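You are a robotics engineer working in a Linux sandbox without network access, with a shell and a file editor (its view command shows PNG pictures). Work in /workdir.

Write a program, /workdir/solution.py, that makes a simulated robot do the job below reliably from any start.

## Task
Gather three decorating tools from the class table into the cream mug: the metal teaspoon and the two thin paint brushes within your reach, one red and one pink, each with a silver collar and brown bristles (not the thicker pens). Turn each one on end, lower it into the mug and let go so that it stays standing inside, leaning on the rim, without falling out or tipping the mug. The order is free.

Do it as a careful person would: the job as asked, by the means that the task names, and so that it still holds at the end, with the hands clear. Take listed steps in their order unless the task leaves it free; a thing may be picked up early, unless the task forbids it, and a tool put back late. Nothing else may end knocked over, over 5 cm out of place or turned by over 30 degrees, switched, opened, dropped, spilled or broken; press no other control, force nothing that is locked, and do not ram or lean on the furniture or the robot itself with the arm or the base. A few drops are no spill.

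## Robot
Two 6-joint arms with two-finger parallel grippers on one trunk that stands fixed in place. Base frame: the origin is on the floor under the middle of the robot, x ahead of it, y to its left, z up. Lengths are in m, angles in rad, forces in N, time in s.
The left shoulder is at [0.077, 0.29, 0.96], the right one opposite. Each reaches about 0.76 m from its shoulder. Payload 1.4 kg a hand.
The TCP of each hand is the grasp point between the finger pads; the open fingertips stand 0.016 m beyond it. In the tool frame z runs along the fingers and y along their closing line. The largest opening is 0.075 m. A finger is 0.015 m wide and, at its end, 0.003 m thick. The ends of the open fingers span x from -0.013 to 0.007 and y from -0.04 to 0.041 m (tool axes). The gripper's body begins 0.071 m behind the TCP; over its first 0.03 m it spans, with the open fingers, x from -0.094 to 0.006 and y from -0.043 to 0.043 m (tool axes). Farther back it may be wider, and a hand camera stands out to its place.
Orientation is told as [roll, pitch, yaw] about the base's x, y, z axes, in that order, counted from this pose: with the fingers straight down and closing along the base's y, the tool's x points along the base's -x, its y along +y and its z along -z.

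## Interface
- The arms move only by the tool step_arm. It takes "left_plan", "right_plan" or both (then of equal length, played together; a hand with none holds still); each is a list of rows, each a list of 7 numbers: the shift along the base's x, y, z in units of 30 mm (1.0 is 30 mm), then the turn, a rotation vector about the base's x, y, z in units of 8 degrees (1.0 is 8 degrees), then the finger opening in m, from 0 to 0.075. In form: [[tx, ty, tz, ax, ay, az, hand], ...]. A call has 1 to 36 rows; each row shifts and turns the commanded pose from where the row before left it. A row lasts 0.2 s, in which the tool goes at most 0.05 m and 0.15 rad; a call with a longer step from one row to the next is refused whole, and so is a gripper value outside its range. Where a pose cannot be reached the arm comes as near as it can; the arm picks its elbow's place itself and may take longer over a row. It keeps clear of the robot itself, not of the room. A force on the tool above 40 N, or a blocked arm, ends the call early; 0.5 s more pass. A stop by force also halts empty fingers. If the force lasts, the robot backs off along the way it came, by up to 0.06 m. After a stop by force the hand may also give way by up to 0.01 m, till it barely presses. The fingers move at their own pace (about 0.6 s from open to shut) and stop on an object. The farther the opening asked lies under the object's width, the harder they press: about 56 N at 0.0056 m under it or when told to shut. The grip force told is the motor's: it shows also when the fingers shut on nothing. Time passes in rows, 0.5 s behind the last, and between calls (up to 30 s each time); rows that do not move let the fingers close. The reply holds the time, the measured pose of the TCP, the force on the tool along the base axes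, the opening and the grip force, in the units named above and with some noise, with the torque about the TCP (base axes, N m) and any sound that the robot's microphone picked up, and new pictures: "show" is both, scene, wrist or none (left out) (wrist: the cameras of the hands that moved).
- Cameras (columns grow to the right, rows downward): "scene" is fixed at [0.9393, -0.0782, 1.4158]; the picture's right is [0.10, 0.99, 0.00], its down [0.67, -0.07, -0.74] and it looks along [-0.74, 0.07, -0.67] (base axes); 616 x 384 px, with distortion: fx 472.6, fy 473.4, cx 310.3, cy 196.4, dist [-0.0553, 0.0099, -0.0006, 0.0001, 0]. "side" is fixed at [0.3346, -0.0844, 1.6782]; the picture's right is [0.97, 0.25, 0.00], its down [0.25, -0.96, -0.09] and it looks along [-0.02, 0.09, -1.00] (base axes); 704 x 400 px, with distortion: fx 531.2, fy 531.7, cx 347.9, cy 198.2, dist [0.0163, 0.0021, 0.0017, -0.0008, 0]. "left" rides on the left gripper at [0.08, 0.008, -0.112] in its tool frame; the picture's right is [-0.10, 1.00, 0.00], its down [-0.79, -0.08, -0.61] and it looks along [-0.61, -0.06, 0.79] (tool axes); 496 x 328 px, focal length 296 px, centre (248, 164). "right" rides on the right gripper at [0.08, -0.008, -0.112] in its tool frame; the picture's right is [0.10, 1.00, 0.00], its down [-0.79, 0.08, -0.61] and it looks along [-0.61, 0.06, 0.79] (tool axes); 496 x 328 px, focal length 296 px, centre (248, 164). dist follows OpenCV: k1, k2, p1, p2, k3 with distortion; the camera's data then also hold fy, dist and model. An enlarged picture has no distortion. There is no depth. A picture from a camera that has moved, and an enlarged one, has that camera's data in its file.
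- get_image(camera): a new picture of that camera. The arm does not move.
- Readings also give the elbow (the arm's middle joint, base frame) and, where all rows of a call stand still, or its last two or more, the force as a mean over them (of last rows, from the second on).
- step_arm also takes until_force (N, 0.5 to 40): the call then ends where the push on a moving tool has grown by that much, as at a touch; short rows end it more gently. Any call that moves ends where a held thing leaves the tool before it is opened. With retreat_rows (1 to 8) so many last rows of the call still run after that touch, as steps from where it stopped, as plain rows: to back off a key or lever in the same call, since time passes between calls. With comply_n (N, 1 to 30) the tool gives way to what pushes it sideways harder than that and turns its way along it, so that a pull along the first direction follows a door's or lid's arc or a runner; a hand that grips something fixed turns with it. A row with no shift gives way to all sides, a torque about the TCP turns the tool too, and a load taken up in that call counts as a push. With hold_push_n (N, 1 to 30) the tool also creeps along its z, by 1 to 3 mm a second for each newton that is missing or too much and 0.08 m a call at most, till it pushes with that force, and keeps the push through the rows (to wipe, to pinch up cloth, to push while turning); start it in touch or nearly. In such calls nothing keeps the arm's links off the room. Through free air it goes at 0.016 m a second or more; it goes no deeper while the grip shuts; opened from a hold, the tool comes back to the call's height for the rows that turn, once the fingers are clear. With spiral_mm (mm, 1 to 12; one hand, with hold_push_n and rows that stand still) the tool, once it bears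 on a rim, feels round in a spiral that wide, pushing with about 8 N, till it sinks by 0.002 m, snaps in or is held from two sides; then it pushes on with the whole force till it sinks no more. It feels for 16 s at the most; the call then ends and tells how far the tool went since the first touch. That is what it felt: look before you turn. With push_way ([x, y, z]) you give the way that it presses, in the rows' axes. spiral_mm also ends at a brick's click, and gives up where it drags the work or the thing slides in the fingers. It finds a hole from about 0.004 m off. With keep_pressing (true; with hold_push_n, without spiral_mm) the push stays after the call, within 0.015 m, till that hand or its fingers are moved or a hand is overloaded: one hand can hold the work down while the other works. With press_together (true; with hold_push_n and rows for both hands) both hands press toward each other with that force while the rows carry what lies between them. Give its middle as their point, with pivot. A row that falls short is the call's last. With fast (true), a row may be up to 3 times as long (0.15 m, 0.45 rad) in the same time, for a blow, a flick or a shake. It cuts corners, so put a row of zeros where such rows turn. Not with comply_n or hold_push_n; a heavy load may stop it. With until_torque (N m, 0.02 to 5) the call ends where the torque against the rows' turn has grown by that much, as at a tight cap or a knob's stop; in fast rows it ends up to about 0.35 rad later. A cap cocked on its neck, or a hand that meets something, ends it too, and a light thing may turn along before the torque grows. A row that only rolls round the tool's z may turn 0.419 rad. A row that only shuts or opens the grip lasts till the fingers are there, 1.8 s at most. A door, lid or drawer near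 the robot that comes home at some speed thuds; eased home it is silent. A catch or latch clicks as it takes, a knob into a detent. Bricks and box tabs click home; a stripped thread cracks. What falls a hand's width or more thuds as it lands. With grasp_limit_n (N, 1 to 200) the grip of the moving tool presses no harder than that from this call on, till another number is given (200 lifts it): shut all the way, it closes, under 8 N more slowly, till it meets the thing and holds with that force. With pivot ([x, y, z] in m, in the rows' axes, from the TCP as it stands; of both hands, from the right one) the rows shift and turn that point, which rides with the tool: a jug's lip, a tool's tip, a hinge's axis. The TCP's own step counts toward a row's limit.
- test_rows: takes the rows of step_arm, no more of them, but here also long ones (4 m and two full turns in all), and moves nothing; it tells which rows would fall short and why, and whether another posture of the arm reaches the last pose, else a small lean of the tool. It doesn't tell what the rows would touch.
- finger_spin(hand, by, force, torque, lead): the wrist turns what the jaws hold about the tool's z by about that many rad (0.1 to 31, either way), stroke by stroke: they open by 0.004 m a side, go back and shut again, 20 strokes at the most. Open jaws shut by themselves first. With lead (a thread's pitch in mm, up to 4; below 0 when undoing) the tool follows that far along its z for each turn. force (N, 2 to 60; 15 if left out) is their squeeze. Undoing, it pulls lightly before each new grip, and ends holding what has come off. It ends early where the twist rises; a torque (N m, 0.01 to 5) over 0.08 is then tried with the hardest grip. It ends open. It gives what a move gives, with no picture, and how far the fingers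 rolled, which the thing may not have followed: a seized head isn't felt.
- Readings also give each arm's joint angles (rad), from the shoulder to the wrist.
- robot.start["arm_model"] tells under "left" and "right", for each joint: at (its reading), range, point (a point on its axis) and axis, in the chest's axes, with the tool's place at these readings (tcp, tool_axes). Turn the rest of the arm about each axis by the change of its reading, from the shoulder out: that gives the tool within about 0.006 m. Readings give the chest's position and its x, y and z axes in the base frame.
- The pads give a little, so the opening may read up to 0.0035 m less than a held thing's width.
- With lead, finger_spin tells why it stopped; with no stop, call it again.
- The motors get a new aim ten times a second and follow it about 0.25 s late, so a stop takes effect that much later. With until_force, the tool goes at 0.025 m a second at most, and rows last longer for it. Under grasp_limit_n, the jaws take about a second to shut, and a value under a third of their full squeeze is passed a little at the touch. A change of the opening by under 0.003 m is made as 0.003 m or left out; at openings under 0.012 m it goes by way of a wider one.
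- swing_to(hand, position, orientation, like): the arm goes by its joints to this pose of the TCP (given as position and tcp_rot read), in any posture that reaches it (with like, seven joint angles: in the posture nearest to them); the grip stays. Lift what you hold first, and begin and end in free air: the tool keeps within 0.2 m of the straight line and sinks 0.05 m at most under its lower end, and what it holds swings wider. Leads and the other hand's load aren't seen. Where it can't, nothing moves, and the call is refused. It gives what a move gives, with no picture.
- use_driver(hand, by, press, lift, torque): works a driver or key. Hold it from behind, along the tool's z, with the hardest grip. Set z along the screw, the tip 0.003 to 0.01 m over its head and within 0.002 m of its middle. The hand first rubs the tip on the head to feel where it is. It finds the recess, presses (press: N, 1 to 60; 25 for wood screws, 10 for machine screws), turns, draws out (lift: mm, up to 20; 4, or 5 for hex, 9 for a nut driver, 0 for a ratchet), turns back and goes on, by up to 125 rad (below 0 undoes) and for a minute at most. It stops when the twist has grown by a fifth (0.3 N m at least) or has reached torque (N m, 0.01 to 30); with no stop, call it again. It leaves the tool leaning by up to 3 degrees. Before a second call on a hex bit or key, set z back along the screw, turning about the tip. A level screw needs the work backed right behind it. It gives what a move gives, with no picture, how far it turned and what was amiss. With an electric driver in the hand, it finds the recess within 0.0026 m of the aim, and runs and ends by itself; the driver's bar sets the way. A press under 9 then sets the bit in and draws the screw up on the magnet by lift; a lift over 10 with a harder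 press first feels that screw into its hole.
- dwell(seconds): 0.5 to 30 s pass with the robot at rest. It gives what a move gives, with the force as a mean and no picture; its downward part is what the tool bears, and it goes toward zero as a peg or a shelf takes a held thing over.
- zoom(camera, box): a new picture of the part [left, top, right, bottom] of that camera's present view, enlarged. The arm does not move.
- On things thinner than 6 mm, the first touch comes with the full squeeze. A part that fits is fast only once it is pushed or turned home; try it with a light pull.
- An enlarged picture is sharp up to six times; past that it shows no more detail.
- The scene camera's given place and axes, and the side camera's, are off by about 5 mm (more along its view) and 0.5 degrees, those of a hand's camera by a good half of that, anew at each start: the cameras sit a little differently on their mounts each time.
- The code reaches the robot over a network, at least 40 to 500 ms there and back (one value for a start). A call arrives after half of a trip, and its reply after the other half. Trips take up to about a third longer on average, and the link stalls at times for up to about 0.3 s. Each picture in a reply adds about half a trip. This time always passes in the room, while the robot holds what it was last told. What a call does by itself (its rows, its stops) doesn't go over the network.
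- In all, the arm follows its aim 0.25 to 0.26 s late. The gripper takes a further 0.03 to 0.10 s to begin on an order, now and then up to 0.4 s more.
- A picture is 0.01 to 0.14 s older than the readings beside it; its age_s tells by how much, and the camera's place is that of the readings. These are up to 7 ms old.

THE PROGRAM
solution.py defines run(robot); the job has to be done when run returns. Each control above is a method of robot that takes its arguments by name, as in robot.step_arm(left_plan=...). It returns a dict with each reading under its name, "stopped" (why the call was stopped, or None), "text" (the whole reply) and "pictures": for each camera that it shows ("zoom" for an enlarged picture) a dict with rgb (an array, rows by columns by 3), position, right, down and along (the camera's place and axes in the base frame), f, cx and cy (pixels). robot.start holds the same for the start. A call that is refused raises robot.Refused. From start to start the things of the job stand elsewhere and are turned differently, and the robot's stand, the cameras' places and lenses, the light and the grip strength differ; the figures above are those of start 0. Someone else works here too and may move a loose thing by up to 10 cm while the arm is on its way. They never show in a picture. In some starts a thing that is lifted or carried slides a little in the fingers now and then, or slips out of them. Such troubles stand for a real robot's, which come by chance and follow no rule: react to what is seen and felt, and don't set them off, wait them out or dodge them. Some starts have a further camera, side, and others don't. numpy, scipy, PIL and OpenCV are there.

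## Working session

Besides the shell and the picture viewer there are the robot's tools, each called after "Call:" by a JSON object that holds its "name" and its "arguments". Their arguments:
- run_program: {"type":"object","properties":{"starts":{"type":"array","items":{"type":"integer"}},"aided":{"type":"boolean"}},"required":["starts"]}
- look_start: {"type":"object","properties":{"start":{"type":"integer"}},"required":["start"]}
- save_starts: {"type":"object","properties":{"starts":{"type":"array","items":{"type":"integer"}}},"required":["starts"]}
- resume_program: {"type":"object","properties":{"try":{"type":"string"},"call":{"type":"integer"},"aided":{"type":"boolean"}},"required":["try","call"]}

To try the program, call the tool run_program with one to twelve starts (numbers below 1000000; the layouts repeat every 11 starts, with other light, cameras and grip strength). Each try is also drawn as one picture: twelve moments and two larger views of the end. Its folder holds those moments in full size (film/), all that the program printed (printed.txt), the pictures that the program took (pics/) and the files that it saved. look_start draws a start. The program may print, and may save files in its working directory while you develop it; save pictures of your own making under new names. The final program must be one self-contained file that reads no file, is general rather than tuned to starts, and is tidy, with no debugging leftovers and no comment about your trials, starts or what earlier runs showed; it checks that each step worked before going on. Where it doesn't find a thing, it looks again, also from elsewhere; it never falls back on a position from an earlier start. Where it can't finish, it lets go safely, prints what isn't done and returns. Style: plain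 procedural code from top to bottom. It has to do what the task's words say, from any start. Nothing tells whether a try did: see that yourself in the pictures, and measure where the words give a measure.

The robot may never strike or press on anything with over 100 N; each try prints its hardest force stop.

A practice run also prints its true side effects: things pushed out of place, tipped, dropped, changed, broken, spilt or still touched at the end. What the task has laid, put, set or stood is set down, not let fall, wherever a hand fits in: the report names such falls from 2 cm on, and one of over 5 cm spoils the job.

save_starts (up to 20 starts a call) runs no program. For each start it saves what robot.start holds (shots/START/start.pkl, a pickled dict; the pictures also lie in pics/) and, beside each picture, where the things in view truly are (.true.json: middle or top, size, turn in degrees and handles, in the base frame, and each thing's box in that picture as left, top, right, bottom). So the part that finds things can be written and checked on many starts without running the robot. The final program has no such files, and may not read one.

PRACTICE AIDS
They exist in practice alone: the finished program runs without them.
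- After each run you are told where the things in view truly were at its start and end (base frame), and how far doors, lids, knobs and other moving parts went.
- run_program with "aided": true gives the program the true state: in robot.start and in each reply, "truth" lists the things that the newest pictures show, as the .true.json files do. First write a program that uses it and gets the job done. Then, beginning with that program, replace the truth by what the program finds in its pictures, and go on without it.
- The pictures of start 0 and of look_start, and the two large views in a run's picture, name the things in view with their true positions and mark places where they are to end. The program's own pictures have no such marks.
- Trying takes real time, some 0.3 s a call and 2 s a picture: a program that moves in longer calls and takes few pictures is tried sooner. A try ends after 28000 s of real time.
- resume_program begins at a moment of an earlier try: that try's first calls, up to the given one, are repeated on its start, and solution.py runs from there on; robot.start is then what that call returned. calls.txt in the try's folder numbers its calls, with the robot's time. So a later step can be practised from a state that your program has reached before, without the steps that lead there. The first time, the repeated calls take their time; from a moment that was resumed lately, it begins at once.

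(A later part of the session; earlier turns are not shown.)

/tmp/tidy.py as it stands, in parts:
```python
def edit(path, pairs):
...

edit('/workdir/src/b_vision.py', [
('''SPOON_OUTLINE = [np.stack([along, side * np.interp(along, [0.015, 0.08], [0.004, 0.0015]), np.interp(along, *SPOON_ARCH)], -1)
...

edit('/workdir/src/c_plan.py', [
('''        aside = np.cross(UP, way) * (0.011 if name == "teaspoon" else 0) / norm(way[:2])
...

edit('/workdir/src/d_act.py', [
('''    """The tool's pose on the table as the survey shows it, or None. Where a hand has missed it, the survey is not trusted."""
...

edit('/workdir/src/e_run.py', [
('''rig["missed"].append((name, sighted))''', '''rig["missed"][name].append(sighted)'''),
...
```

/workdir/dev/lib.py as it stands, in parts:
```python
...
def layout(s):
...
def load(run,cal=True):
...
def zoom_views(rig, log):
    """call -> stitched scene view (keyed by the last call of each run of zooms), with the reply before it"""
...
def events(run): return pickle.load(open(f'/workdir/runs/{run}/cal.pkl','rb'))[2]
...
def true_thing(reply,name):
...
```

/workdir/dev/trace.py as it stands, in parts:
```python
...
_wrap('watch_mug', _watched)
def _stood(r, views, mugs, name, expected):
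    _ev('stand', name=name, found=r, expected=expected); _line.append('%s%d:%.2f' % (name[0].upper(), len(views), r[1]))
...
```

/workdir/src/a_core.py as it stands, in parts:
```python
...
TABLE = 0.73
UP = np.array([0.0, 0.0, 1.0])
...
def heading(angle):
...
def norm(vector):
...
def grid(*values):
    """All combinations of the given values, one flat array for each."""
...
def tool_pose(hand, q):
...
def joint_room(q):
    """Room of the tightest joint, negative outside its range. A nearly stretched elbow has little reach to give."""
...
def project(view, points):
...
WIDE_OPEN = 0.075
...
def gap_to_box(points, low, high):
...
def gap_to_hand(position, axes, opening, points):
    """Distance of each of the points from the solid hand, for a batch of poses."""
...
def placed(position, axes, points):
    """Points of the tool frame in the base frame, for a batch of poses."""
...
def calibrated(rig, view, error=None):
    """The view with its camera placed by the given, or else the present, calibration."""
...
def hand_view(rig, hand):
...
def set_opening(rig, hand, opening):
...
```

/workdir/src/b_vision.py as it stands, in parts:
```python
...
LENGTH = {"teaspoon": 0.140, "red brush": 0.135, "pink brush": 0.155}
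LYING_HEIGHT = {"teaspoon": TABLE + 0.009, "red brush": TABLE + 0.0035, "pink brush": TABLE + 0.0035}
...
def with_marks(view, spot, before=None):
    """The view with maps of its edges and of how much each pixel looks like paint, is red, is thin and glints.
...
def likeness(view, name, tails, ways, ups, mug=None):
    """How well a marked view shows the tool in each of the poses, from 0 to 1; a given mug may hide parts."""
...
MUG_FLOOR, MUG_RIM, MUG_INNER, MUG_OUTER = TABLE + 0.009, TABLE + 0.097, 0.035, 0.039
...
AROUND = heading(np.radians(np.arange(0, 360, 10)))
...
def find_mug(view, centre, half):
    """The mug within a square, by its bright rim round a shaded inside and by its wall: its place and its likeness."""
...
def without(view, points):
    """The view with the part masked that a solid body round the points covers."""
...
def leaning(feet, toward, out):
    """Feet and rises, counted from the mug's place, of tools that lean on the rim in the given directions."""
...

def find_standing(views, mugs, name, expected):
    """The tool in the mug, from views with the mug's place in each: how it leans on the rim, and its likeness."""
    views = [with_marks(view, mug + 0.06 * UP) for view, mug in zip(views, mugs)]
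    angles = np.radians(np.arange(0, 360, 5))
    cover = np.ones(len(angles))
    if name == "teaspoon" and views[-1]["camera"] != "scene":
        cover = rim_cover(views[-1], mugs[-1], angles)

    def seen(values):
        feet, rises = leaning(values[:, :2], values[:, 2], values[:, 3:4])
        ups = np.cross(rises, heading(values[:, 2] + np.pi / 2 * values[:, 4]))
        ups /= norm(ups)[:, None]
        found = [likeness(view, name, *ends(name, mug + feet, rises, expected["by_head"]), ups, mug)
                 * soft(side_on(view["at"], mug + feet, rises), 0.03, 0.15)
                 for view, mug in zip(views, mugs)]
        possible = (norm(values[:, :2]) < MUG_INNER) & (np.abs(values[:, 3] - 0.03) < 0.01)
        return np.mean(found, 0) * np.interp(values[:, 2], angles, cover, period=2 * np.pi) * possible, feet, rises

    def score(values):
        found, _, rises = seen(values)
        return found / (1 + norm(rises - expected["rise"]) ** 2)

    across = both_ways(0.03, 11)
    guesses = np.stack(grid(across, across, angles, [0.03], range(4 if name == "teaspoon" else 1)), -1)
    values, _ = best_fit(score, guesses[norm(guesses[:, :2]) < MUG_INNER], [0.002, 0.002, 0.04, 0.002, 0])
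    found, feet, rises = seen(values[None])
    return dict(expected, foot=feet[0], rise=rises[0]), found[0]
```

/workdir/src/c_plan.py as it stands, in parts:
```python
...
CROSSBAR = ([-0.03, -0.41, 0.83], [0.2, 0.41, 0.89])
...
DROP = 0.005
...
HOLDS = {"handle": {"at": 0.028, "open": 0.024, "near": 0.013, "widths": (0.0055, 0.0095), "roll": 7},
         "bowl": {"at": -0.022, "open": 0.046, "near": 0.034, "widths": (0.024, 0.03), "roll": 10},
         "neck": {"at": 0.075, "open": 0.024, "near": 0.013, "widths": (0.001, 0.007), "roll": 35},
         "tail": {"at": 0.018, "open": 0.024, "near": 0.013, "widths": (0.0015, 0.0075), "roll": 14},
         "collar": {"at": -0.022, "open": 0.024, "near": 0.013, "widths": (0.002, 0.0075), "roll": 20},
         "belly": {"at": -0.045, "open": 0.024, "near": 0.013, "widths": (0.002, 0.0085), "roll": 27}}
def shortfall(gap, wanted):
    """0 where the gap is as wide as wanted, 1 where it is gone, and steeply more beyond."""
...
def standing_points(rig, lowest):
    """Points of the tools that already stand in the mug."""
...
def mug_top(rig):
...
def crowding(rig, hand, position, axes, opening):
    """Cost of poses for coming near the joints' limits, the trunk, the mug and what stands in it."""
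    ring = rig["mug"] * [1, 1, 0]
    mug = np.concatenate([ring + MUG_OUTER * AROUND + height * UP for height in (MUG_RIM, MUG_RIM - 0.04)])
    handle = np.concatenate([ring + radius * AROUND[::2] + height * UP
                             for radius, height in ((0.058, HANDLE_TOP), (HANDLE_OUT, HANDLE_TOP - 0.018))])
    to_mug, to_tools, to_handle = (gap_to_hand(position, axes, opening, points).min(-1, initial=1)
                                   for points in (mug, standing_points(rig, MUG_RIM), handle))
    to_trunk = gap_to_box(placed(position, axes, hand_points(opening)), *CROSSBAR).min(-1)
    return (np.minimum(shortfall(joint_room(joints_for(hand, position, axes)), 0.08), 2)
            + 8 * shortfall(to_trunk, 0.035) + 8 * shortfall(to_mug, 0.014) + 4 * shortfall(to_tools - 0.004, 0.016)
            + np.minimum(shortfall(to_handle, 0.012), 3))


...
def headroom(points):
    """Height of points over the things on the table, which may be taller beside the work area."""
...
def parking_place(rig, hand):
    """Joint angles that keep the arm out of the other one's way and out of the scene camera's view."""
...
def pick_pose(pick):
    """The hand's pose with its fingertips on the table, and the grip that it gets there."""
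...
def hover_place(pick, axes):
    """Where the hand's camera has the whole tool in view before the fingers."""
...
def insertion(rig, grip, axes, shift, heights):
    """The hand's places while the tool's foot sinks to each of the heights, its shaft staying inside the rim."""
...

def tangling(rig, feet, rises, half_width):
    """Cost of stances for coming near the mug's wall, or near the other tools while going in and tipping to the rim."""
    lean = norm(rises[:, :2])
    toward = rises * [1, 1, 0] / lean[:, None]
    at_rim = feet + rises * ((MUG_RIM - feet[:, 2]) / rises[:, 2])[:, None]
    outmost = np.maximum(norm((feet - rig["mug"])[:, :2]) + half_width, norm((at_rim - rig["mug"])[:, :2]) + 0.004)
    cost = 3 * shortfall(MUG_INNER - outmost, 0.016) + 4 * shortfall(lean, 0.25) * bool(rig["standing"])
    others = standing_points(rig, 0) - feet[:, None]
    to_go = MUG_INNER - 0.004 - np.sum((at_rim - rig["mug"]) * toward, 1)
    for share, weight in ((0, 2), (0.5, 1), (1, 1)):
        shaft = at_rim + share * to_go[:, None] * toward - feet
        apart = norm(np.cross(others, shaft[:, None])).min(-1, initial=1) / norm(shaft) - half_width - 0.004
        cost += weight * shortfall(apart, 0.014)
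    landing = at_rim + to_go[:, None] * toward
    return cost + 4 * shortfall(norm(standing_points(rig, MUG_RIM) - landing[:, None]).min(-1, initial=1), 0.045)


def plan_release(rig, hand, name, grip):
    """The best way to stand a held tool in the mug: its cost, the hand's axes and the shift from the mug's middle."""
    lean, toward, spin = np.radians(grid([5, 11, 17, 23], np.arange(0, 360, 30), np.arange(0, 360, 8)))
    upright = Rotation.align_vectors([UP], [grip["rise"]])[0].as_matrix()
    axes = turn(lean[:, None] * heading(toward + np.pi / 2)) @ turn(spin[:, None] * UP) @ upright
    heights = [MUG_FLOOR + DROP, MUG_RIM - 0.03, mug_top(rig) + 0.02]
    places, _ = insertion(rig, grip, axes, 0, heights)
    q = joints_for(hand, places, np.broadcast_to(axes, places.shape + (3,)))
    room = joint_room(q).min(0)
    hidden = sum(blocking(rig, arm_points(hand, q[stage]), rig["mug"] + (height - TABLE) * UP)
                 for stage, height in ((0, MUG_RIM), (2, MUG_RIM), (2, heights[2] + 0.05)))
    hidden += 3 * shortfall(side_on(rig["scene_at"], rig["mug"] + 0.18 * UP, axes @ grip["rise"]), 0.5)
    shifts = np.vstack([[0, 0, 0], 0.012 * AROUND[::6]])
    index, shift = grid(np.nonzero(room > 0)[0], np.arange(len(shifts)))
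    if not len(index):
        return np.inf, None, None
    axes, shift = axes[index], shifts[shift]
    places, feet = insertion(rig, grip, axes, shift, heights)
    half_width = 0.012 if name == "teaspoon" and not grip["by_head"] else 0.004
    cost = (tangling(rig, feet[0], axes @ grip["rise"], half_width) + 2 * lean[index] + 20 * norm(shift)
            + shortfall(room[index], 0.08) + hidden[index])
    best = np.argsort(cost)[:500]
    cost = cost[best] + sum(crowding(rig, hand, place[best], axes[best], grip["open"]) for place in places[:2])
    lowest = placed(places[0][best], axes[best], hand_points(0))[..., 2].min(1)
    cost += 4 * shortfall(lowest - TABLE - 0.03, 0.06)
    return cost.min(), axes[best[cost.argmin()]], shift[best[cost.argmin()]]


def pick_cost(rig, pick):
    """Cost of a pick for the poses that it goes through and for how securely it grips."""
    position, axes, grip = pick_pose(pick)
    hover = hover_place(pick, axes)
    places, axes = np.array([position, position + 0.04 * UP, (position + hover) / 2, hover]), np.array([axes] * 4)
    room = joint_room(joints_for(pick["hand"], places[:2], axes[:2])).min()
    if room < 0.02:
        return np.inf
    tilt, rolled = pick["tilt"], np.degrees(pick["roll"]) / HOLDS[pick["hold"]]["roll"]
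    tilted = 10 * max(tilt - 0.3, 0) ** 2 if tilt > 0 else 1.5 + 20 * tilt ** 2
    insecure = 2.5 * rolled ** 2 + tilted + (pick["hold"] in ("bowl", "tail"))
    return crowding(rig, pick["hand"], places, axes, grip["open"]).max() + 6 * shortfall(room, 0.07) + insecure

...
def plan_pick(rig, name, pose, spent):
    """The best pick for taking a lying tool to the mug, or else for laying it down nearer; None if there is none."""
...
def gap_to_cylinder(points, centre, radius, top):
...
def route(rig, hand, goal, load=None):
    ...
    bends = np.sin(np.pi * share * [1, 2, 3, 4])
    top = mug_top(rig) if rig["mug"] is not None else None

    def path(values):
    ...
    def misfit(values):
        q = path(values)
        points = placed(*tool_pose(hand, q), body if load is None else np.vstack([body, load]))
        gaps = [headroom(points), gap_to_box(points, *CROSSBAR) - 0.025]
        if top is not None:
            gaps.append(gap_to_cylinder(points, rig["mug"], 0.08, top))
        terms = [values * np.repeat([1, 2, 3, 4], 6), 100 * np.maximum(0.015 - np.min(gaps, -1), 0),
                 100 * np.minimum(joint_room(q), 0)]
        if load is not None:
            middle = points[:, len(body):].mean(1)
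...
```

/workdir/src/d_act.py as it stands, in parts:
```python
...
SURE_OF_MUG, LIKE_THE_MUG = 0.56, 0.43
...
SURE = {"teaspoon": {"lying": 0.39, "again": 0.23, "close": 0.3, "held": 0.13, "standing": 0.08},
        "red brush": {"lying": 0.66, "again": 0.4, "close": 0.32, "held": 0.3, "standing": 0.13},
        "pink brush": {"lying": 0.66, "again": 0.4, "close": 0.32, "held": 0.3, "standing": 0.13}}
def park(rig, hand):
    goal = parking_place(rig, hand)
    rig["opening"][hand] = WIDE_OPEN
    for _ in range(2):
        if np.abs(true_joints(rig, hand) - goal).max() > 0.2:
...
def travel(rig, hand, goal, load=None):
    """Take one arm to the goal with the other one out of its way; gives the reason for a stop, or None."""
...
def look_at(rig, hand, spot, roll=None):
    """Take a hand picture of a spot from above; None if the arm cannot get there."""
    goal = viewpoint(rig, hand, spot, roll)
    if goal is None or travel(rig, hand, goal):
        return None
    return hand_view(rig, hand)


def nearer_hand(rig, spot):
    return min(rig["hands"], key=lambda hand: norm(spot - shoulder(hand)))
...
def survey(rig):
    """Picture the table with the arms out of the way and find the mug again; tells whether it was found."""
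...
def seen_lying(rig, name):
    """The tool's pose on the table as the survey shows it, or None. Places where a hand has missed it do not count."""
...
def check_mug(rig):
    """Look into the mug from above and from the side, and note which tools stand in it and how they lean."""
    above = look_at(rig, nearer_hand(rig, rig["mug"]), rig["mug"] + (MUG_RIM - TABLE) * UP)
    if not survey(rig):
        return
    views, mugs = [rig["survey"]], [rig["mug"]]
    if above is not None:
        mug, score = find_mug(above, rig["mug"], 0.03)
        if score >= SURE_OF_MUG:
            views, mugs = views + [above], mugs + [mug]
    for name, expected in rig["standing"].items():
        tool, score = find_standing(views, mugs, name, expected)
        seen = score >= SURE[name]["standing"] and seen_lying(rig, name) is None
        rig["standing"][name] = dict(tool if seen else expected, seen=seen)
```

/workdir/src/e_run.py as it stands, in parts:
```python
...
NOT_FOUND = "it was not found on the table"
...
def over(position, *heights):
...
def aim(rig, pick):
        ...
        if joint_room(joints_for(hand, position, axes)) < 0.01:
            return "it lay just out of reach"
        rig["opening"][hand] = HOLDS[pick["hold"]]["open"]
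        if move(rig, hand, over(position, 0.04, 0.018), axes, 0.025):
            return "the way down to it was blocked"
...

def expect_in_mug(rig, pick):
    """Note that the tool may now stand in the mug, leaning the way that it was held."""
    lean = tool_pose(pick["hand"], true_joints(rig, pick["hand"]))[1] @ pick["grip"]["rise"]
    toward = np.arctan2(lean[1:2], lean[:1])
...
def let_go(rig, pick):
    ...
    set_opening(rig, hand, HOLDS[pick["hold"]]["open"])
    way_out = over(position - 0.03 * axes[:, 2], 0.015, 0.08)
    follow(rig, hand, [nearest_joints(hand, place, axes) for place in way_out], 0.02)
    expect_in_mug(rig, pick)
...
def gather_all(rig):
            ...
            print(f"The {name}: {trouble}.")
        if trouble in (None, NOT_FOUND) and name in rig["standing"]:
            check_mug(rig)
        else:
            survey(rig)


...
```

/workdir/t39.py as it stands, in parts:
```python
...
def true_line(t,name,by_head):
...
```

View /workdir/v/m.png

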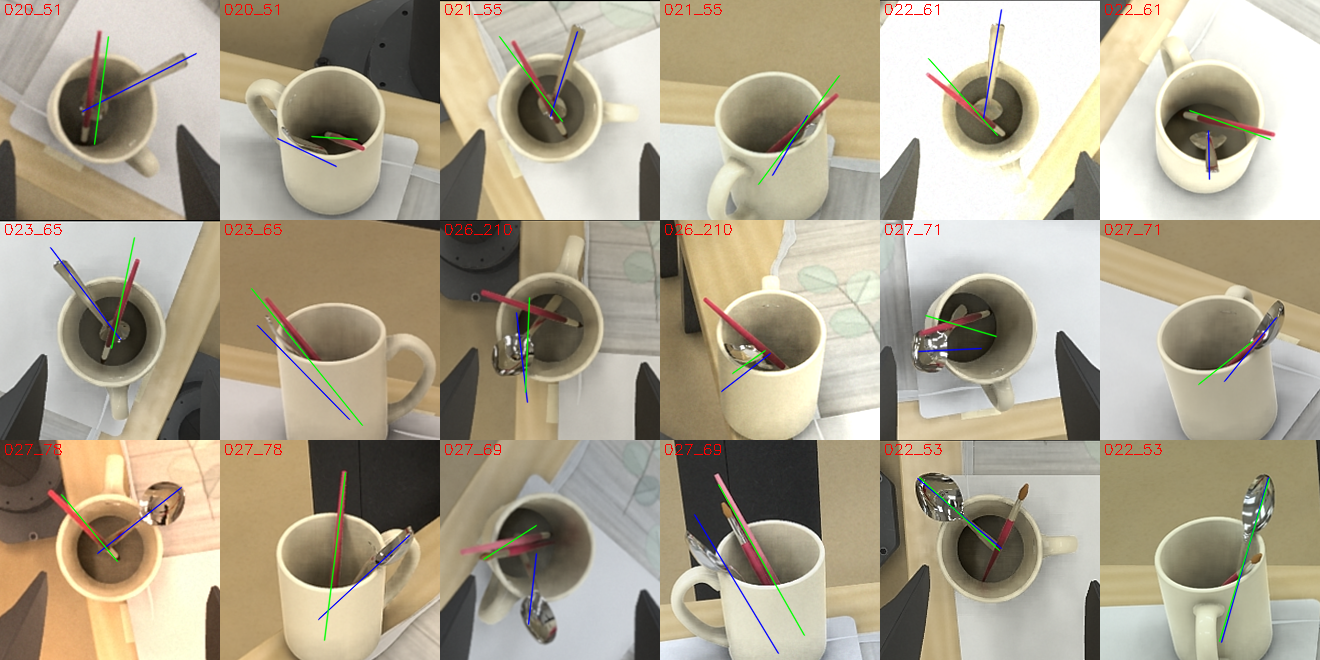

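```bash
cd /workdir; sed -n 458,653p solution.py
```

```text
# ----------------------------------------------------------- seeing the tools
# A tool's pose is the place of its tail end, the way from there to its head, and where its hollow side faces ("up").

LENGTH = {"teaspoon": 0.140, "red brush": 0.135, "pink brush": 0.155}
LYING_HEIGHT = {"teaspoon": TABLE + 0.009, "red brush": TABLE + 0.0035, "pink brush": TABLE + 0.0035}
BOWL_MIDDLE = 0.1175
SPOON_ARCH = [0, 0.022, 0.085, 0.1], [-0.0055, -0.007, 0.006, 0.0005]
SPOON_WIDTH = [0.015, 0.08], [0.008, 0.003]
SPOON_EDGE = np.array([[along, np.interp(along, *SPOON_WIDTH) / 2, np.interp(along, *SPOON_ARCH)]
                       for along in np.linspace(0.002, 0.09, 10)])
BOWL_EDGE = [BOWL_MIDDLE, 0, 0.0005] + [0.023, 0.0145, 0] * heading(both_ways(2.8, 21))
SPOON_OUTLINE = SPOON_EDGE, SPOON_EDGE * [1, -1, 1], BOWL_EDGE
PAINT, REDNESS, THIN, GLINT = range(4)
EDGE = 0.05


def soft(value, low, high):
    return np.clip((value - low) / (high - low), 0, 1)


def some_colours(view):
    return np.log(blur(view["rgb"], 0.6)[::4, ::4][view["clear"][::4, ::4] > 0] + 10)


def colour_cast(views):
    """The tint of a camera. The things with the most blue light are the grey table cloth and the white mat."""
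    some = np.vstack([some_colours(view) for view in views])
    some = some[some.max(1) < np.log(260)]
    return np.median((some - some[:, 1:2])[some[:, 2] >= np.percentile(some[:, 2], 70)], 0)


def balanced(view):
    """Log colours of the view, counted from the grey of the table cloth and the mat."""
    cast = colour_cast([view]) if view["cast"] is None else view["cast"]
    some = some_colours(view) - cast
    grey = some[(np.ptp(some, axis=1) < 0.1) & (some[:, 1] > np.median(some[:, 1]))]
    return np.log(blur(view["rgb"], 0.6) + 10) - cast - np.median((grey if len(grey) > 200 else some)[:, 1])


def standing_out(colours, size):
    """How far each pixel's log colour lies from the median of its surround."""
    levels = np.clip(64 * colours + 190, 0, 255).astype(np.uint8)
    return cv2.absdiff(levels, cv2.medianBlur(levels, 2 * int(size / 2) + 3)).max(2) / 64


def with_marks(view, spot, before=None):
    """The view with maps of its edges and of how much each pixel looks like paint, is red, is thin and glints.

    With an earlier view from the same place, the things that have not changed are left out.
    """
    millimetre = 0.001 * view["f"] / norm(spot - view["at"])
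    colours = balanced(view)
    red, green, blue = colours.transpose(2, 0, 1)
    washed_out = soft(view["rgb"][..., 0], 235, 250)
    paint = soft(np.minimum(red - green, red + blue - 2 * green), 0.06, 0.36 - 0.18 * washed_out)
    tint = blur(np.dstack([red - green, green - blue]), 2 * millimetre)
    steel = (soft(tint[..., 0], -0.14, -0.05) * soft(tint[..., 0], 0.3, 0.18) * soft(tint[..., 1], 0.55, 0.35)
             * soft(blur(green, 2 * millimetre), -1.6, -1.1))
    if before is not None:
        scale = view["f"] / before["f"]
        shift = [view[key] - scale * before[key] + (scale - 1) / 2 for key in ("cx", "cy")]
        change = colours - cv2.warpAffine(balanced(before), np.c_[scale * np.eye(2), shift], green.shape[::-1])
        colours, steel = change - np.median(change, (0, 1)), 1
        paint = paint * soft(np.abs(colours).max(2), 0.1, 0.25)
    thin = np.tanh(blur(standing_out(colours, 20 * millimetre), 0.8 * millimetre) / 0.2) * (1 - paint)
    glint = steel * np.tanh(blur(standing_out(colours, 10 * millimetre), 2.5 * millimetre) / 0.15)
    down, right = np.gradient(blur(colours, 0.25 * millimetre), 1 / millimetre, axis=(0, 1))
    moments = down ** 2 - right ** 2, -2 * down * right, down ** 2 + right ** 2
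    edges = blur(np.dstack([moment.mean(2) for moment in moments]), 0.8 * millimetre)
    return dict(view, marks=np.dstack([paint, (red - green) / 0.15, thin, glint]).astype(np.float32),
                edges=edges[..., :2] / (edges[..., 2:] + EDGE ** 2))


def tool_parts(name):
    """Each part's mark, stations along the tool, offsets of its inside and surround, and weight.

    A negative weight stands for places where the mark has to be absent.
    """
    length = LENGTH[name]
    if name == "teaspoon":
        return [(THIN, np.linspace(0.003, 0.088, 10), 0.0015, 0.01, 0.7),
                (GLINT, np.linspace(0.105, 0.131, 4), 0.007, 0.024, 1),
                (THIN, np.array([-0.013, -0.009, -0.005]), 0.0, 0.01, -0.5)]
    return [(PAINT, np.linspace(0.003, length - 0.037, 16), 0.001, 0.007, 1),
            (THIN, length - np.array([0.028, 0.023, 0.018]), 0.001, 0.008, 0.2),
            (REDNESS, length - np.array([0.009, 0.006]), 0.0, 0.007, 0.4),
            (PAINT, np.r_[-0.008, -0.003, length - np.array([0.031, 0.025, 0.019])], 0.0, 0.02, -1)]


def outline_match(view, points, mug):
    """How well the picture's edges run along each of the lines of points."""
    middles = (points[:, 1:] + points[:, :-1]) / 2
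    edges, seen = sample(view, view["edges"], middles)
    course = np.diff(project(view, points), axis=1) @ [1, 1j]
    agreement = np.real((edges @ [1, -1j]) * (course / (np.abs(course) + 1e-6)) ** 2)
    return np.maximum(np.where(seen & past_mug(view, mug, middles), agreement, 0.2).mean(1), 0)


def likeness(view, name, tails, ways, ups, mug=None):
    """How well a marked view shows the tool in each of the poses, from 0 to 1; a given mug may hide parts."""
    across = np.cross(tails - view["at"], ways)
    across /= norm(across)[:, None]
    result = np.ones(len(tails))
    for mark, stations, inside, outside, weight in tool_parts(name):
        arch = np.interp(stations, *SPOON_ARCH) * (name == "teaspoon")
        spine = tails[:, None] + stations[:, None] * ways[:, None] + arch[:, None] * ups[:, None]
        points = spine[:, :, None] + np.array([-inside, inside, -outside, outside])[:, None] * across[:, None, None]
        values, shown = sample(view, view["marks"], points.reshape(len(tails), -1, 3))
        values, shown = values.reshape(len(tails), -1, 4, 4), shown.reshape(len(tails), -1, 4)
        seen = shown[..., :2].all(-1) & past_mug(view, mug, spine)
        contrast = np.clip(values[..., :2, mark].mean(-1) - (values[..., 2:, mark] * shown[..., 2:]).max(-1), 0, 1)
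        evidence = np.where(seen, contrast if weight > 0 else 1 - contrast, 0.3 if weight > 0 else 0.8).mean(1)
        if mark == PAINT and weight > 0:
            redder = soft((values[..., :2, REDNESS].mean(-1) * seen).max(1), 3.5, 4.4)
            evidence *= 0.5 + 0.5 * (redder if name == "red brush" else 1 - redder)
        result *= 1 - abs(weight) * (1 - evidence)
    if name == "teaspoon":
        axes = np.stack(np.broadcast_arrays(ways, np.cross(ups, ways), ups), -1)
        left, right, bowl = (outline_match(view, placed(tails, axes, line), mug) for line in SPOON_OUTLINE)
        result = np.sqrt(result * (left + right) / 2 * soft(bowl, 0.1, 0.7))
    return result


def best_fit(score, guesses, steps, keep=6):
    """Improve the best few guesses on ever finer grids; gives the best values and their score."""
    scores = np.concatenate([score(guesses[i:i + 4000]) for i in range(0, len(guesses), 4000)])
    nudges = np.stack(grid(*[size * np.array([0, -2, -1, 1, 2]) if size else [0] for size in steps]), -1)
    found = []
    for _ in range(keep):
        values = guesses[scores.argmax()]
        scores[(np.abs(guesses - values) <= 5 * np.array(steps)).all(1)] = -1
        for scale in (2, 1, 1, 0.5, 0.25):
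            tried = score(values + scale * nudges)
            values = values + scale * nudges[tried.argmax()]
        found.append((values, tried.max()))
    return max(found, key=lambda fit: fit[1])


def middle_of(name, pose):
    return pose["tail"] + LENGTH[name] / 2 * pose["way"]


def one_sided(view, tails, ways):
    """How much the colour differs between the two sides of a handle, as it does along a mere gap between two things."""
    spine = tails[:, None] + np.linspace(0.01, 0.08, 5)[:, None] * ways[:, None]
    aside = 0.011 * np.cross(UP, ways)[:, None]
    (left, left_seen), (right, right_seen) = (sample(view, view["marks"], spine + sign * aside) for sign in (1, -1))
    return soft(np.abs(np.median((left - right)[..., REDNESS] * left_seen * right_seen, 1)), 0.4, 1.1)


def fit_lying(view, name, anchor, guesses):
    """The best pose on the table, either side up, from guesses of the angle and of a point at anchor from the tail."""
    def poses(values):
        ways = heading(values[:, 2])
        return np.c_[values[:, :2], np.full(len(values), LYING_HEIGHT[name])] - anchor * ways, ways, values[:, 3:] * UP

    def score(values):
        tails, ways, ups = poses(values)
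        doubt = 0.4 * one_sided(view, tails, ways) if name == "teaspoon" else 0
        return likeness(view, name, tails, ways, ups) * (1 - doubt) * np.where(values[:, 3] > 0, 1, 0.88)

    index, face = grid(np.arange(len(guesses)), [1, -1] if name == "teaspoon" else [1])
    values, best = best_fit(score, np.c_[guesses[index], face], [0.0015, 0.0015, 0.02, 0])
    return {key: vectors[0] for key, vectors in zip(("tail", "way", "up"), poses(values[None]))}, best


def find_lying(view, name, centre, half):
    """The tool on the table within a square: its pose and its likeness."""
    view = with_marks(view, centre)
    points = plane_points(centre, half, 0.002, LYING_HEIGHT[name])
    marks, seen = sample(view, view["marks"], points)
    if name == "teaspoon":
        anchor, mark = BOWL_MIDDLE, blur(marks[..., GLINT] * seen, 4) - blur(marks[..., GLINT] * seen, 12)
        likely = (mark > 0.2) & (mark > 0.9 * cv2.dilate(mark, disc(5)))
    else:
        anchor, mark = LENGTH[name] / 2, marks[..., PAINT] * seen
        likely = (mark > 0.6) & (cv2.blur(mark, (13, 13)) < 0.6)
    likely &= within_reach(points)
    if not likely.any():
        return None, 0.0
    spots = points[likely][np.argsort(-mark[likely])[:1200]]
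    index, angle = grid(np.arange(len(spots)), np.radians(np.arange(0, 360, 3)))
    return fit_lying(view, name, anchor, np.c_[spots[index, :2], angle])


def refind_lying(view, name, tail, way):
    """The tool close to where it was seen before: its pose and its likeness."""
    along, aside, angle = grid(both_ways(0.018, 13), both_ways(0.012, 13), both_ways(0.1, 7))
    middles = tail + (LENGTH[name] / 2 + along[:, None]) * way + aside[:, None] * np.cross(UP, way)
    guesses = np.c_[middles[:, :2], np.arctan2(way[1], way[0]) + angle]
    return fit_lying(with_marks(view, middles.mean(0)), name, LENGTH[name] / 2, guesses)


def within_reach(points):
    return np.minimum(*(norm(points - shoulder(hand)) for hand in SIDE)) < 0.8
```

```bash
cd /workdir && grep -n "def hand_view" -A14 solution.py; grep -n "def make_view" -A22 solution.py; grep -n "def make_rig" -A16 solution.py; grep -n "WIDE_OPEN" src/*.py; cat /tmp/tidy.py | head -12
```

```text
279:def hand_view(rig, hand):
280-    step(rig, hand, [still(rig["opening"][hand])], show="wrist")
281-    return make_view(rig, hand, rig["reply"]["pictures"][hand])
282-
283-
284-def stitched(tiles):
285-    """Enlarged pictures from one camera joined into one, with their exposures evened out."""
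286-    size, f = np.array(tiles[0]["rgb"].shape[1::-1]), tiles[0]["f"]
287-    corners = np.array([(np.outer([0, 1], size) - [tile["cx"], tile["cy"]]) * f / tile["f"] for tile in tiles])
288-    low = corners.min((0, 1))
289-    width, height = np.ceil(corners.max((0, 1)) - low).astype(int)
290-    ramp = np.outer(*(np.minimum(np.arange(n), np.arange(n)[::-1]) + 0.5 for n in size[::-1]))
291-    total, weight = np.zeros((height, width, 3), np.float32), np.zeros((height, width, 1), np.float32)
292-    for tile, corner in zip(tiles, corners):
293-        scale = f / tile["f"]
262:def make_view(rig, camera, picture):
263-    """A calibrated view, with a mask of the pixels that a hand camera's own fingers leave clear."""
264-    clear = picture.get("filled", np.ones(picture["rgb"].shape[:2])).astype(np.uint8)
265-    view = dict(picture, camera=camera, given_axes=picture_axes(picture), clear=clear, cast=rig["cast"].get(camera),
266-                rgb=picture["rgb"].astype(np.float32))
267-    if camera != "scene":
268-        view["joints"] = read_joints(rig["reply"], camera)
269-    view = calibrated(rig, view)
270-    if camera != "scene":
271-        opening = rig["reply"][camera + "_opening"]
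272-        for part in (finger_points(opening, 1), finger_points(opening, -1), CARRIAGE * [1, 1.6, 1]):
273-            outline = cv2.convexHull(project(view, placed(*view["tool"], part)).astype(np.int32))
274-            cv2.fillConvexPoly(view["clear"], outline, 0)
275-        view["clear"] = cv2.erode(view["clear"], disc(3))
276-    return view
277-
278-
279-def hand_view(rig, hand):
280-    step(rig, hand, [still(rig["opening"][hand])], show="wrist")
281-    return make_view(rig, hand, rig["reply"]["pictures"][hand])
282-
283-
284-def stitched(tiles):
231:def make_rig(robot):
232-    """Everything that is known about the robot and the table."""
233-    rig = {"robot": robot, "reply": robot.start, "error": np.zeros(30), "doubt": np.diag(ERROR_SPREAD ** 2),
234-           "scene_at": np.array(robot.start["pictures"]["scene"]["position"]), "mount": {}, "cast": {}, "opening": {},
235-           "hands": list(SIDE), "mug": None, "standing": {}, "missed": {name: [] for name in LENGTH}}
236-    for hand in SIDE:
237-        picture = robot.start["pictures"][hand]
238-        position, axes = tool_pose(hand, read_joints(robot.start, hand))
239-        rig["mount"][hand] = ((picture["position"] - position) @ axes, axes.T @ picture_axes(picture))
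240-        rig["opening"][hand] = float(np.clip(robot.start[hand + "_opening"], 0, WIDE_OPEN))
241-    return rig
242-
243-
244-def true_joints(rig, hand):
245-    return read_joints(rig["reply"], hand) + rig["error"][JOINT_ERROR[hand]]
246-
247-
src/a_core.py:168:WIDE_OPEN = 0.075
src/a_core.py:240:        rig["opening"][hand] = float(np.clip(robot.start[hand + "_opening"], 0, WIDE_OPEN))
src/c_plan.py:292:    points = placed(position, axes, hand_points(WIDE_OPEN))
src/d_act.py:14:    rig["opening"][hand] = WIDE_OPEN
src/e_run.py:36:        rig["opening"][hand] = WIDE_OPEN
src/e_run.py:139:    rig["opening"][hand] = WIDE_OPEN
def edit(path, pairs):
    s = open(path).read()
    for a, b in pairs:
        assert s.count(a) == 1, (path, s.count(a), a)
        s = s.replace(a, b)
    open(path, 'w').write(s)

edit('/workdir/src/a_core.py', [
('''"""Stand the teaspoon and the two thin paint brushes in the cream mug."""
''', '''"""Stand the teaspoon and the two thin paint brushes in the cream mug.

The hands' cameras are first matched with the scene camera. Then each tool is found, pinched near one end,
```

```bash
cd /workdir && cat > /tmp/e1.py <<'EOF'
exec(open('/tmp/tidy.py').read().split("edit('/workdir")[0])
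edit('/workdir/src/d_act.py', [
('''    goal = parking_place(rig, hand)
    rig["opening"][hand] = WIDE_OPEN
''', '''    goal = parking_place(rig, hand)
'''),
('''    if goal is None or travel(rig, hand, goal):
        return None
    return hand_view(rig, hand)
''', '''    if goal is None or travel(rig, hand, goal):
        return None
    if rig["opening"][hand] < WIDE_OPEN:
        set_opening(rig, hand, WIDE_OPEN)
    return hand_view(rig, hand)
'''),
('''    """Look into the mug from above and from the side, and note which tools stand in it and how they lean."""
    above = look_at(rig, nearer_hand(rig, rig["mug"]), rig["mug"] + (MUG_RIM - TABLE) * UP)
    if not survey(rig):
        return
''', '''    """Look into the mug from above and from the side, and note which tools stand in it and how they lean.

    Tells whether the mug was found. The brushes come first and are then masked, as the spoon has no colour of its own.
    """
    above = look_at(rig, nearer_hand(rig, rig["mug"]), rig["mug"] + (MUG_RIM - TABLE) * UP)
    if not survey(rig):
        return False
'''),
('''    for name, expected in rig["standing"].items():
        tool, score = find_standing(views, mugs, name, expected)
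        seen = score >= SURE[name]["standing"] and seen_lying(rig, name) is None
        rig["standing"][name] = dict(tool if seen else expected, seen=seen)
''', '''    brushes = []
    for name in sorted(rig["standing"], key=lambda tool: tool == "teaspoon"):
        expected = rig["standing"][name]
        tool, score = find_standing(views, mugs, name, expected, brushes if name == "teaspoon" else [])
        seen = score >= SURE[name]["standing"] and seen_lying(rig, name) is None
        rig["standing"][name] = dict(tool if seen else expected, seen=seen)
        if seen:
            brushes.append(tool["foot"] + np.outer([0, LENGTH[name]], tool["rise"]))
    return True
'''),
])
edit('/workdir/src/b_vision.py', [
('''def find_standing(views, mugs, name, expected):
    """The tool in the mug, from views with the mug's place in each: how it leans on the rim, and its likeness."""
    views = [with_marks(view, mug + 0.06 * UP) for view, mug in zip(views, mugs)]
''', '''def find_standing(views, mugs, name, expected, others):
    """The tool in the mug, from views with the mug's place in each: how it leans on the rim, and its likeness.

    Other tools, given by their two ends, are masked.
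    """
    views = [with_marks(view, mug + 0.06 * UP) for view, mug in zip(views, mugs)]
    for other in others:
        body = (other[:, None] + 0.005 * AROUND).reshape(-1, 3)
        views = [without(view, mug + body) for view, mug in zip(views, mugs)]
'''),
])
edit('/workdir/src/e_run.py', [
('''        rig["opening"][hand] = WIDE_OPEN
        if travel(''', '''        rig["opening"][hand] = HOLDS[pick["hold"]]["open"]
        if travel('''),
('''            return "it lay just out of reach"
        rig["opening"][hand] = HOLDS[pick["hold"]]["open"]
''', '''            return "it lay just out of reach"
'''),
('''    expect_in_mug(rig, pick)
    rig["opening"][hand] = WIDE_OPEN
''', '''    expect_in_mug(rig, pick)
'''),
('''        if trouble in (None, NOT_FOUND) and name in rig["standing"]:
            check_mug(rig)
        else:
            survey(rig)
''', '''        look = check_mug if trouble in (None, NOT_FOUND) and name in rig["standing"] else survey
        if not look(rig):
            return ["the mug is no longer seen standing on the table"]
'''),
])
EOF
python3 /tmp/e1.py
cat > t64.py <<'EOF'
# spoon in the mug with/without brush masks: score and top error; also with the spoon masked-absent control
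exec(open('t39.py').read().split('def job')[0])
cv2.setNumThreads(1)
_g=grey_of if 'grey_of' in globals() else None
def job(run):
    rig,views,log=load(run);E=events(run);Z=zoom_views(rig,log);V={v['call']:v for v in views if not v['zoom']};out=[];above=None;done=set();last={};k=0
    for e in E:
        rig['error']=e['error']
        if e['tag']=='above': above=calibrated(rig,V[e['call']])
        if e['tag']!='stand' or e['call'] in done or e['call'] not in Z or len(e['standing'])<2: continue
        done.add(e['call']);es={x['name']:x for x in E if x['tag']=='stand' and x['call']==e['call']}
        while k<=e['call']:
            for kk in list(LENGTH)+['mug']:
                t=true_thing(log[k][2],kk)
                if t: last[kk]=t
            k+=1
        if 'teaspoon' not in es or last['teaspoon']['centre'][2]<0.77: continue
        vs,ms=[calibrated(rig,Z[e['call']])],[e['mug']]
        m,s=find_mug(above,e['mug'],0.03)
        if s>=SURE_OF_MUG: vs.append(above);ms.append(m)
        br=[x['found'][0]['foot']+np.outer([0,LENGTH[n]],x['found'][0]['rise']) for n,x in es.items() if n!='teaspoon']
        ex=[x for x in E if x['tag']=='stand' and x['name']=='teaspoon'][0]['found'][0];m=last['mug'];mc=np.array(m['centre'])-0.019*heading(np.radians(m['yaw']))
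        f,r=true_line(last['teaspoon'],'teaspoon',ex['by_head']);top=f-np.r_[mc[:2],TABLE]+0.14*r
        def crop(v,mug):
            if v['camera']!='scene': return v
            c=project(v,mug+np.stack(grid([-.2,.2],[-.2,.2],[0,.17]),-1));lo=np.maximum(c.min(0),0).astype(int);hi=c.max(0).astype(int)
            w={k:x for k,x in v.items() if k in('at','axes','f','cx','cy','camera','cast','tool')}
            w['cx']-=lo[0];w['cy']-=lo[1];w['rgb']=np.clip(v['rgb'][lo[1]:hi[1],lo[0]:hi[0]],0,255).round().astype(np.uint8);w['clear']=v['clear'][lo[1]:hi[1],lo[0]:hi[0]].copy();return w
        out.append(dict(run=run,n=len(es),views=[crop({k:x for k,x in v.items() if k not in('reply','truth')},m) for v,m in zip(vs,ms)],mugs=ms,br=br,ex=ex,top=top))
    return out
def test(i):
    x=B[i];vs=[dict(v,rgb=v['rgb'].astype(np.float32)) for v in x['views']];res=[]
    for o in ([],x['br']):
        g,s=find_standing(vs,x['mugs'],'teaspoon',x['ex'],o);res+=[s,1000*norm(g['foot']+0.14*g['rise']-x['top'])]
    return (x['run'][:3]+'_'+x['run'][9:],x['n'],*res)
from multiprocessing import Pool
if len(sys.argv)>1:
    B=sum(Pool(2).map(job,sorted(os.path.basename(p) for a in sys.argv[1:] for p in glob.glob('runs/%s*'%a) if os.path.exists(p+'/cal.pkl')),1),[]);pickle.dump(B,open('dev/stand2.pkl','wb'))
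B=pickle.load(open('dev/stand2.pkl','rb'));R=Pool(2).map(test,range(len(B)),2)
f=lambda L:' | '.join('%s n%d %.2f/%.0f -> %.2f/%.0f'%r for r in L)
print(len(R),'wrong before',sum(r[3]>25 for r in R),'after',sum(r[5]>25 for r in R));print(f([r for r in R if r[3]>25 or r[5]>25]));print('lowest',f(sorted(R,key=lambda r:r[4])[:14]))
EOF
time python3 t64.py 020 021 022 023 026 027
```

```text
107 wrong before 19 after 8
020_51 n2 0.13/50 -> 0.09/1 | 021_54 n3 0.17/17 -> 0.18/45 | 021_54 n3 0.18/45 -> 0.18/22 | 021_54 n3 0.18/45 -> 0.15/25 | 021_55 n2 0.22/47 -> 0.19/1 | 021_55 n3 0.14/42 -> 0.14/2 | 021_56 n3 0.16/72 -> 0.16/72 | 021_56 n3 0.08/12 -> 0.14/68 | 021_56 n3 0.14/72 -> 0.15/69 | 021_56 n3 0.15/71 -> 0.15/71 | 021_57 n3 0.16/45 -> 0.15/5 | 022_61 n2 0.13/46 -> 0.04/47 | 023_65 n2 0.20/47 -> 0.22/3 | 026_210 n3 0.11/28 -> 0.14/11 | 026_866 n3 0.13/32 -> 0.17/3 | 027_68 n3 0.14/26 -> 0.15/5 | 027_69 n3 0.15/56 -> 0.10/49 | 027_71 n2 0.12/33 -> 0.11/6 | 027_76 n3 0.13/26 -> 0.15/6 | 027_78 n2 0.16/76 -> 0.18/8 | 027_78 n3 0.14/71 -> 0.09/31
lowest 022_61 n2 0.13/46 -> 0.04/47 | 023_65 n3 0.18/2 -> 0.05/4 | 027_78 n3 0.14/71 -> 0.09/31 | 020_51 n2 0.13/50 -> 0.09/1 | 027_69 n3 0.15/56 -> 0.10/49 | 020_50 n2 0.25/9 -> 0.10/1 | 027_71 n2 0.12/33 -> 0.11/6 | 023_41 n3 0.11/5 -> 0.13/4 | 021_55 n3 0.14/42 -> 0.14/2 | 026_210 n2 0.14/24 -> 0.14/14 | 026_210 n3 0.11/28 -> 0.14/11 | 021_107 n2 0.21/3 -> 0.14/4 | 021_52 n3 0.17/13 -> 0.14/14 | 027_75 n3 0.14/14 -> 0.14/10
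real	6m28.054s
user	12m10.792s
sys	0m19.818s
```

```bash
cd /workdir && cat > /tmp/e2.py <<'EOF'
exec(open('/tmp/tidy.py').read().split("edit('/workdir")[0])
edit('/workdir/src/b_vision.py', [
('''        return found / (1 + norm(rises - expected["rise"]) ** 2)
''', '''        return found / (1 + (20 if expected["seen"] else 1) * norm(rises - expected["rise"]) ** 2)
'''),
])
EOF
python3 /tmp/e2.py; sed -i "s/for o in (\[\],x\['br'\]):/x['ex']=dict(x['ex'],seen=True)\n    for o in ([],x['br']):/; s/^B=pickle.load(open('dev\/stand2.pkl','rb'));/B=[b for b in pickle.load(open('dev\/stand2.pkl','rb')) if b['run'] not in('021_start54','021_start56')];/" t64.py; time python3 t64.py
```

```text
97 wrong before 4 after 4
020_51 n2 0.08/29 -> 0.09/11 | 022_61 n2 0.13/46 -> 0.03/29 | 026_210 n2 0.14/24 -> 0.09/27 | 026_210 n3 0.08/35 -> 0.08/36 | 027_69 n3 0.12/44 -> 0.17/6 | 027_71 n2 0.11/12 -> 0.09/30
lowest 022_61 n2 0.13/46 -> 0.03/29 | 023_65 n3 0.16/13 -> 0.05/14 | 026_210 n3 0.08/35 -> 0.08/36 | 027_71 n2 0.11/12 -> 0.09/30 | 026_210 n2 0.14/24 -> 0.09/27 | 020_51 n2 0.08/29 -> 0.09/11 | 020_50 n2 0.23/2 -> 0.10/3 | 021_53 n3 0.20/13 -> 0.10/16 | 027_71 n3 0.18/12 -> 0.12/12 | 020_50 n3 0.12/14 -> 0.12/14 | 023_61 n2 0.12/19 -> 0.12/19 | 023_41 n3 0.10/9 -> 0.13/9 | 021_52 n3 0.13/6 -> 0.13/6 | 023_111 n2 0.14/6 -> 0.13/7
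real	3m38.792s
user	7m3.557s
sys	0m4.834s
```

```bash
cd /workdir && cat > /tmp/e3.py <<'EOF'
exec(open('/tmp/tidy.py').read().split("edit('/workdir")[0])
edit('/workdir/src/b_vision.py', [
('''        return found / (1 + (20 if expected["seen"] else 1) * norm(rises - expected["rise"]) ** 2)
''', '''        return found / (1 + norm(rises - expected["rise"]) ** 2)
'''),
])
edit('/workdir/src/d_act.py', [
('''        expected = rig["standing"][name]
''', '''        expected, sure = rig["standing"][name], SURE[name]["standing"]
'''),
('''        seen = score >= SURE[name]["standing"] and seen_lying(rig, name) is None
        rig["standing"][name] = dict(tool if seen else expected, seen=seen)
''', '''        # A tool that has stood there before may now be half covered by the others.
        seen = score >= (sure / 3 if expected["seen"] else sure) and seen_lying(rig, name) is None
        rig["standing"][name] = dict(tool if seen and score >= sure else expected, seen=seen)
'''),
])
edit('/workdir/src/c_plan.py', [
('''            + 8 * shortfall(to_trunk, 0.035) + 8 * shortfall(to_mug, 0.014) + 4 * shortfall(to_tools - 0.004, 0.016)
''', '''            + 8 * shortfall(to_trunk, 0.035) + 12 * shortfall(to_mug, 0.016) + 20 * shortfall(to_tools - 0.004, 0.022)
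'''),
('''    places, axes = np.array([position, position + 0.04 * UP, (position + hover) / 2, hover]), np.array([axes] * 4)
''', '''    places = np.vstack([position, np.linspace(position + 0.04 * UP, hover, 4), position + 0.09 * UP])
    axes = np.array([axes] * len(places))
'''),
('''    cost = cost[best] + sum(crowding(rig, hand, place[best], axes[best], grip["open"]) for place in places[:2])
''', '''    passed = places[0], places[1], places[0] + backing_off(axes)
    cost = cost[best] + 2 * np.max([crowding(rig, hand, place[best], axes[best], grip["open"]) for place in passed], 0)
'''),
('''def tangling(''', '''def backing_off(axes):
    """The shift that takes the open fingers off a tool that they have let go."""
    return 0.015 * UP - 0.03 * axes[..., 2]


def tangling('''),
('''    top = mug_top(rig) if rig["mug"] is not None else None
''', '''    tools = standing_points(rig, MUG_RIM)
'''),
('''        points = placed(*tool_pose(hand, q), body if load is None else np.vstack([body, load]))
        gaps = [headroom(points), gap_to_box(points, *CROSSBAR) - 0.025]
        if top is not None:
            gaps.append(gap_to_cylinder(points, rig["mug"], 0.08, top))
        terms = [values * np.repeat([1, 2, 3, 4], 6), 100 * np.maximum(0.015 - np.min(gaps, -1), 0),
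                 100 * np.minimum(joint_room(q), 0)]
''', '''        poses = tool_pose(hand, q)
        points = placed(*poses, body if load is None else np.vstack([body, load]))
        gaps = [headroom(points), gap_to_box(points, *CROSSBAR) - 0.025]
        if rig["mug"] is not None:
            gaps.append(gap_to_cylinder(points, rig["mug"], 0.08, tools[:, 2].max(initial=MUG_RIM)))
        terms = [values * np.repeat([1, 2, 3, 4], 6), 100 * np.maximum(0.015 - np.min(gaps, -1), 0),
                 300 * np.maximum(0.025 - gap_to_hand(*poses, rig["opening"][hand], tools), 0),
                 100 * np.minimum(joint_room(q), 0)]
'''),
])
edit('/workdir/src/e_run.py', [
('''    way_out = over(position - 0.03 * axes[:, 2], 0.015, 0.08)
''', '''    way_out = over(position + backing_off(axes), 0, 0.065)
'''),
])
EOF
python3 /tmp/e3.py; sed -i 's/def _stood(r, views, mugs, name, expected):/def _stood(r, views, mugs, name, expected, others):/' dev/trace.py
cat > t65.py <<'EOF'
# real layouts, earlier tools leaning in random directions: plan the next tool and report true clearances. t65.py N seed [old]
exec(open('dev/lib.py').read())
if len(sys.argv)>3:
    for f in sorted(glob.glob('dev/backup/src_028/*.py')): exec(open(f).read())
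from multiprocessing import Pool
cv2.setNumThreads(1)
K={'teaspoon':'spoon','red brush':'red','pink brush':'pink'}
def gap(rig,places,axes,o): return 1000*gap_to_hand(places,np.array([axes]*len(places)),o,standing_points(rig,MUG_RIM)).min()
def pick_gap(rig,p):
    pos,ax,g=pick_pose(p);h=hover_place(p,ax)
    return gap(rig,np.vstack([np.linspace(pos+0.04*UP,h,12),np.linspace(pos,pos+0.09*UP,10)]),ax,g['open'])
def job(s):
    rig=load('006_start%d'%s)[0];out=[];rng=np.random.default_rng(s+100*SEED);L=layout(s);rig['mug']=np.r_[L['mug'][0][:2],TABLE]
    for i in range(N):
        rig['standing']={};a0=2*np.pi*(i+rng.uniform())/N
        for name in LENGTH:
            c,u,_=L[K[name]];ln=LENGTH[name];tail=np.r_[(c-u*ln/2)[:2],LYING_HEIGHT[name]]
            if name=='teaspoon':
                if i==0:
                    p=plan_pick(rig,name,dict(tail=tail,way=u,up=UP),[]);bh='laid' in p or p['by_head']
                t=np.array([a0]);f,r=leaning((-0.025 if bh else -0.005)*heading(t)[:,:2],t,0.037 if bh else 0.031);rig['standing'][name]=dict(foot=f[0],rise=r[0],by_head=bh,seen=True);continue
            p=plan_pick(rig,name,dict(tail=tail,way=u,up=UP),[]);tag='L%d %s a%.0f'%(s,name[:4],np.degrees(a0));case=(s,name,tail,u,rig['mug'],dict(rig['standing']))
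            if p is None: out.append(('none',tag,99,99,99,case));break
            kind='direct';g1=pick_gap(rig,p)
            if 'laid' in p:
                g1=min(g1,pick_gap(rig,dict(p,**p['laid'])));p=plan_pick(rig,name,dict(p['laid'],up=UP),[]);kind='shift'
                if not p or 'laid' in p: out.append(('shift-bad',tag,g1,99,99,case));break
                g1=min(g1,pick_gap(rig,p))
            g=pick_pose(p)[2];c2,axes,sh=plan_release(rig,p['hand'],name,g)
            pl=insertion(rig,g,axes[None],sh,np.linspace(MUG_FLOOR+DROP,MUG_RIM+0.03,12))[0][:,0];back=pl[0]+0.015*UP-0.03*axes[:,2]
            g2=gap(rig,np.vstack([pl,np.linspace(pl[0],back,4),np.linspace(back,back+0.065*UP,5)]),axes,g['open'])
            out.append((kind,tag+' %s %s t%.0f'%(p['hand'][0],p['hold'],np.degrees(p['tilt'])),g1,g2,c2,case))
            rs=axes@g['rise'];t=np.arctan2(rs[1:2],rs[:1])+rng.normal(0,0.35);f,rr=leaning(-0.03*heading(t)[:,:2],t,0.031);rig['standing'][name]={'foot':f[0],'rise':rr[0],'by_head':p['by_head'],'seen':True}
    return out
N=int(sys.argv[1]);SEED=int(sys.argv[2])
R=sum(Pool(2).map(job,range(11),1),[]);pickle.dump(R,open('dev/t65.pkl','wb'))
import collections;print(collections.Counter(r[0] for r in R))
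f=lambda L:' | '.join('%s %s p%.0f r%.0f c%.0f'%r[:5] for r in L)
print('bad',f([r for r in R if r[0] in('none','shift-bad')]));print('shift',f([r for r in R if r[0]=='shift']))
print('pick',f(sorted(R,key=lambda r:r[2])[:8]));print('rel',f(sorted(R,key=lambda r:r[3])[:8]));print('cost',f(sorted([r for r in R if r[4]<99],key=lambda r:-r[4])[:6]))
EOF
time python3 t65.py 12 0
```

```text
Counter({'direct': 261, 'shift': 3})
bad 
shift shift L9 pink a86 r tail t31 p27 r40 c4 | shift L9 pink a120 r tail t31 p23 r49 c4 | shift L9 pink a189 r tail t31 p30 r35 c5
pick direct L9 red  a103 r collar t31 p22 r26 c6 | direct L9 red  a86 r collar t31 p22 r43 c6 | direct L9 red  a120 r collar t31 p23 r31 c6 | direct L2 red  a110 l collar t31 p23 r25 c3 | shift L9 pink a120 r tail t31 p23 r49 c4 | direct L6 red  a94 r tail t31 p24 r33 c4 | direct L10 red  a119 r tail t24 p26 r25 c3 | shift L9 pink a86 r tail t31 p27 r40 c4
rel direct L7 pink a199 l collar t45 p207 r19 c14 | direct L7 pink a167 l collar t31 p205 r21 c9 | direct L9 pink a174 l tail t45 p174 r22 c7 | direct L4 pink a161 l collar t-10 p204 r23 c5 | direct L2 red  a225 r collar t38 p71 r23 c3 | direct L6 pink a41 l tail t24 p251 r23 c5 | direct L7 red  a215 r tail t31 p80 r23 c4 | direct L7 red  a241 r tail t31 p97 r23 c4
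cost direct L7 pink a199 l collar t45 p207 r19 c14 | direct L7 pink a167 l collar t31 p205 r21 c9 | direct L7 pink a215 l collar t31 p208 r24 c9 | direct L7 pink a60 l collar t24 p208 r27 c8 | direct L7 pink a104 l collar t24 p206 r24 c7 | direct L9 pink a174 l tail t45 p174 r22 c7
real	2m52.073s
user	5m21.738s
sys	0m2.134s
```

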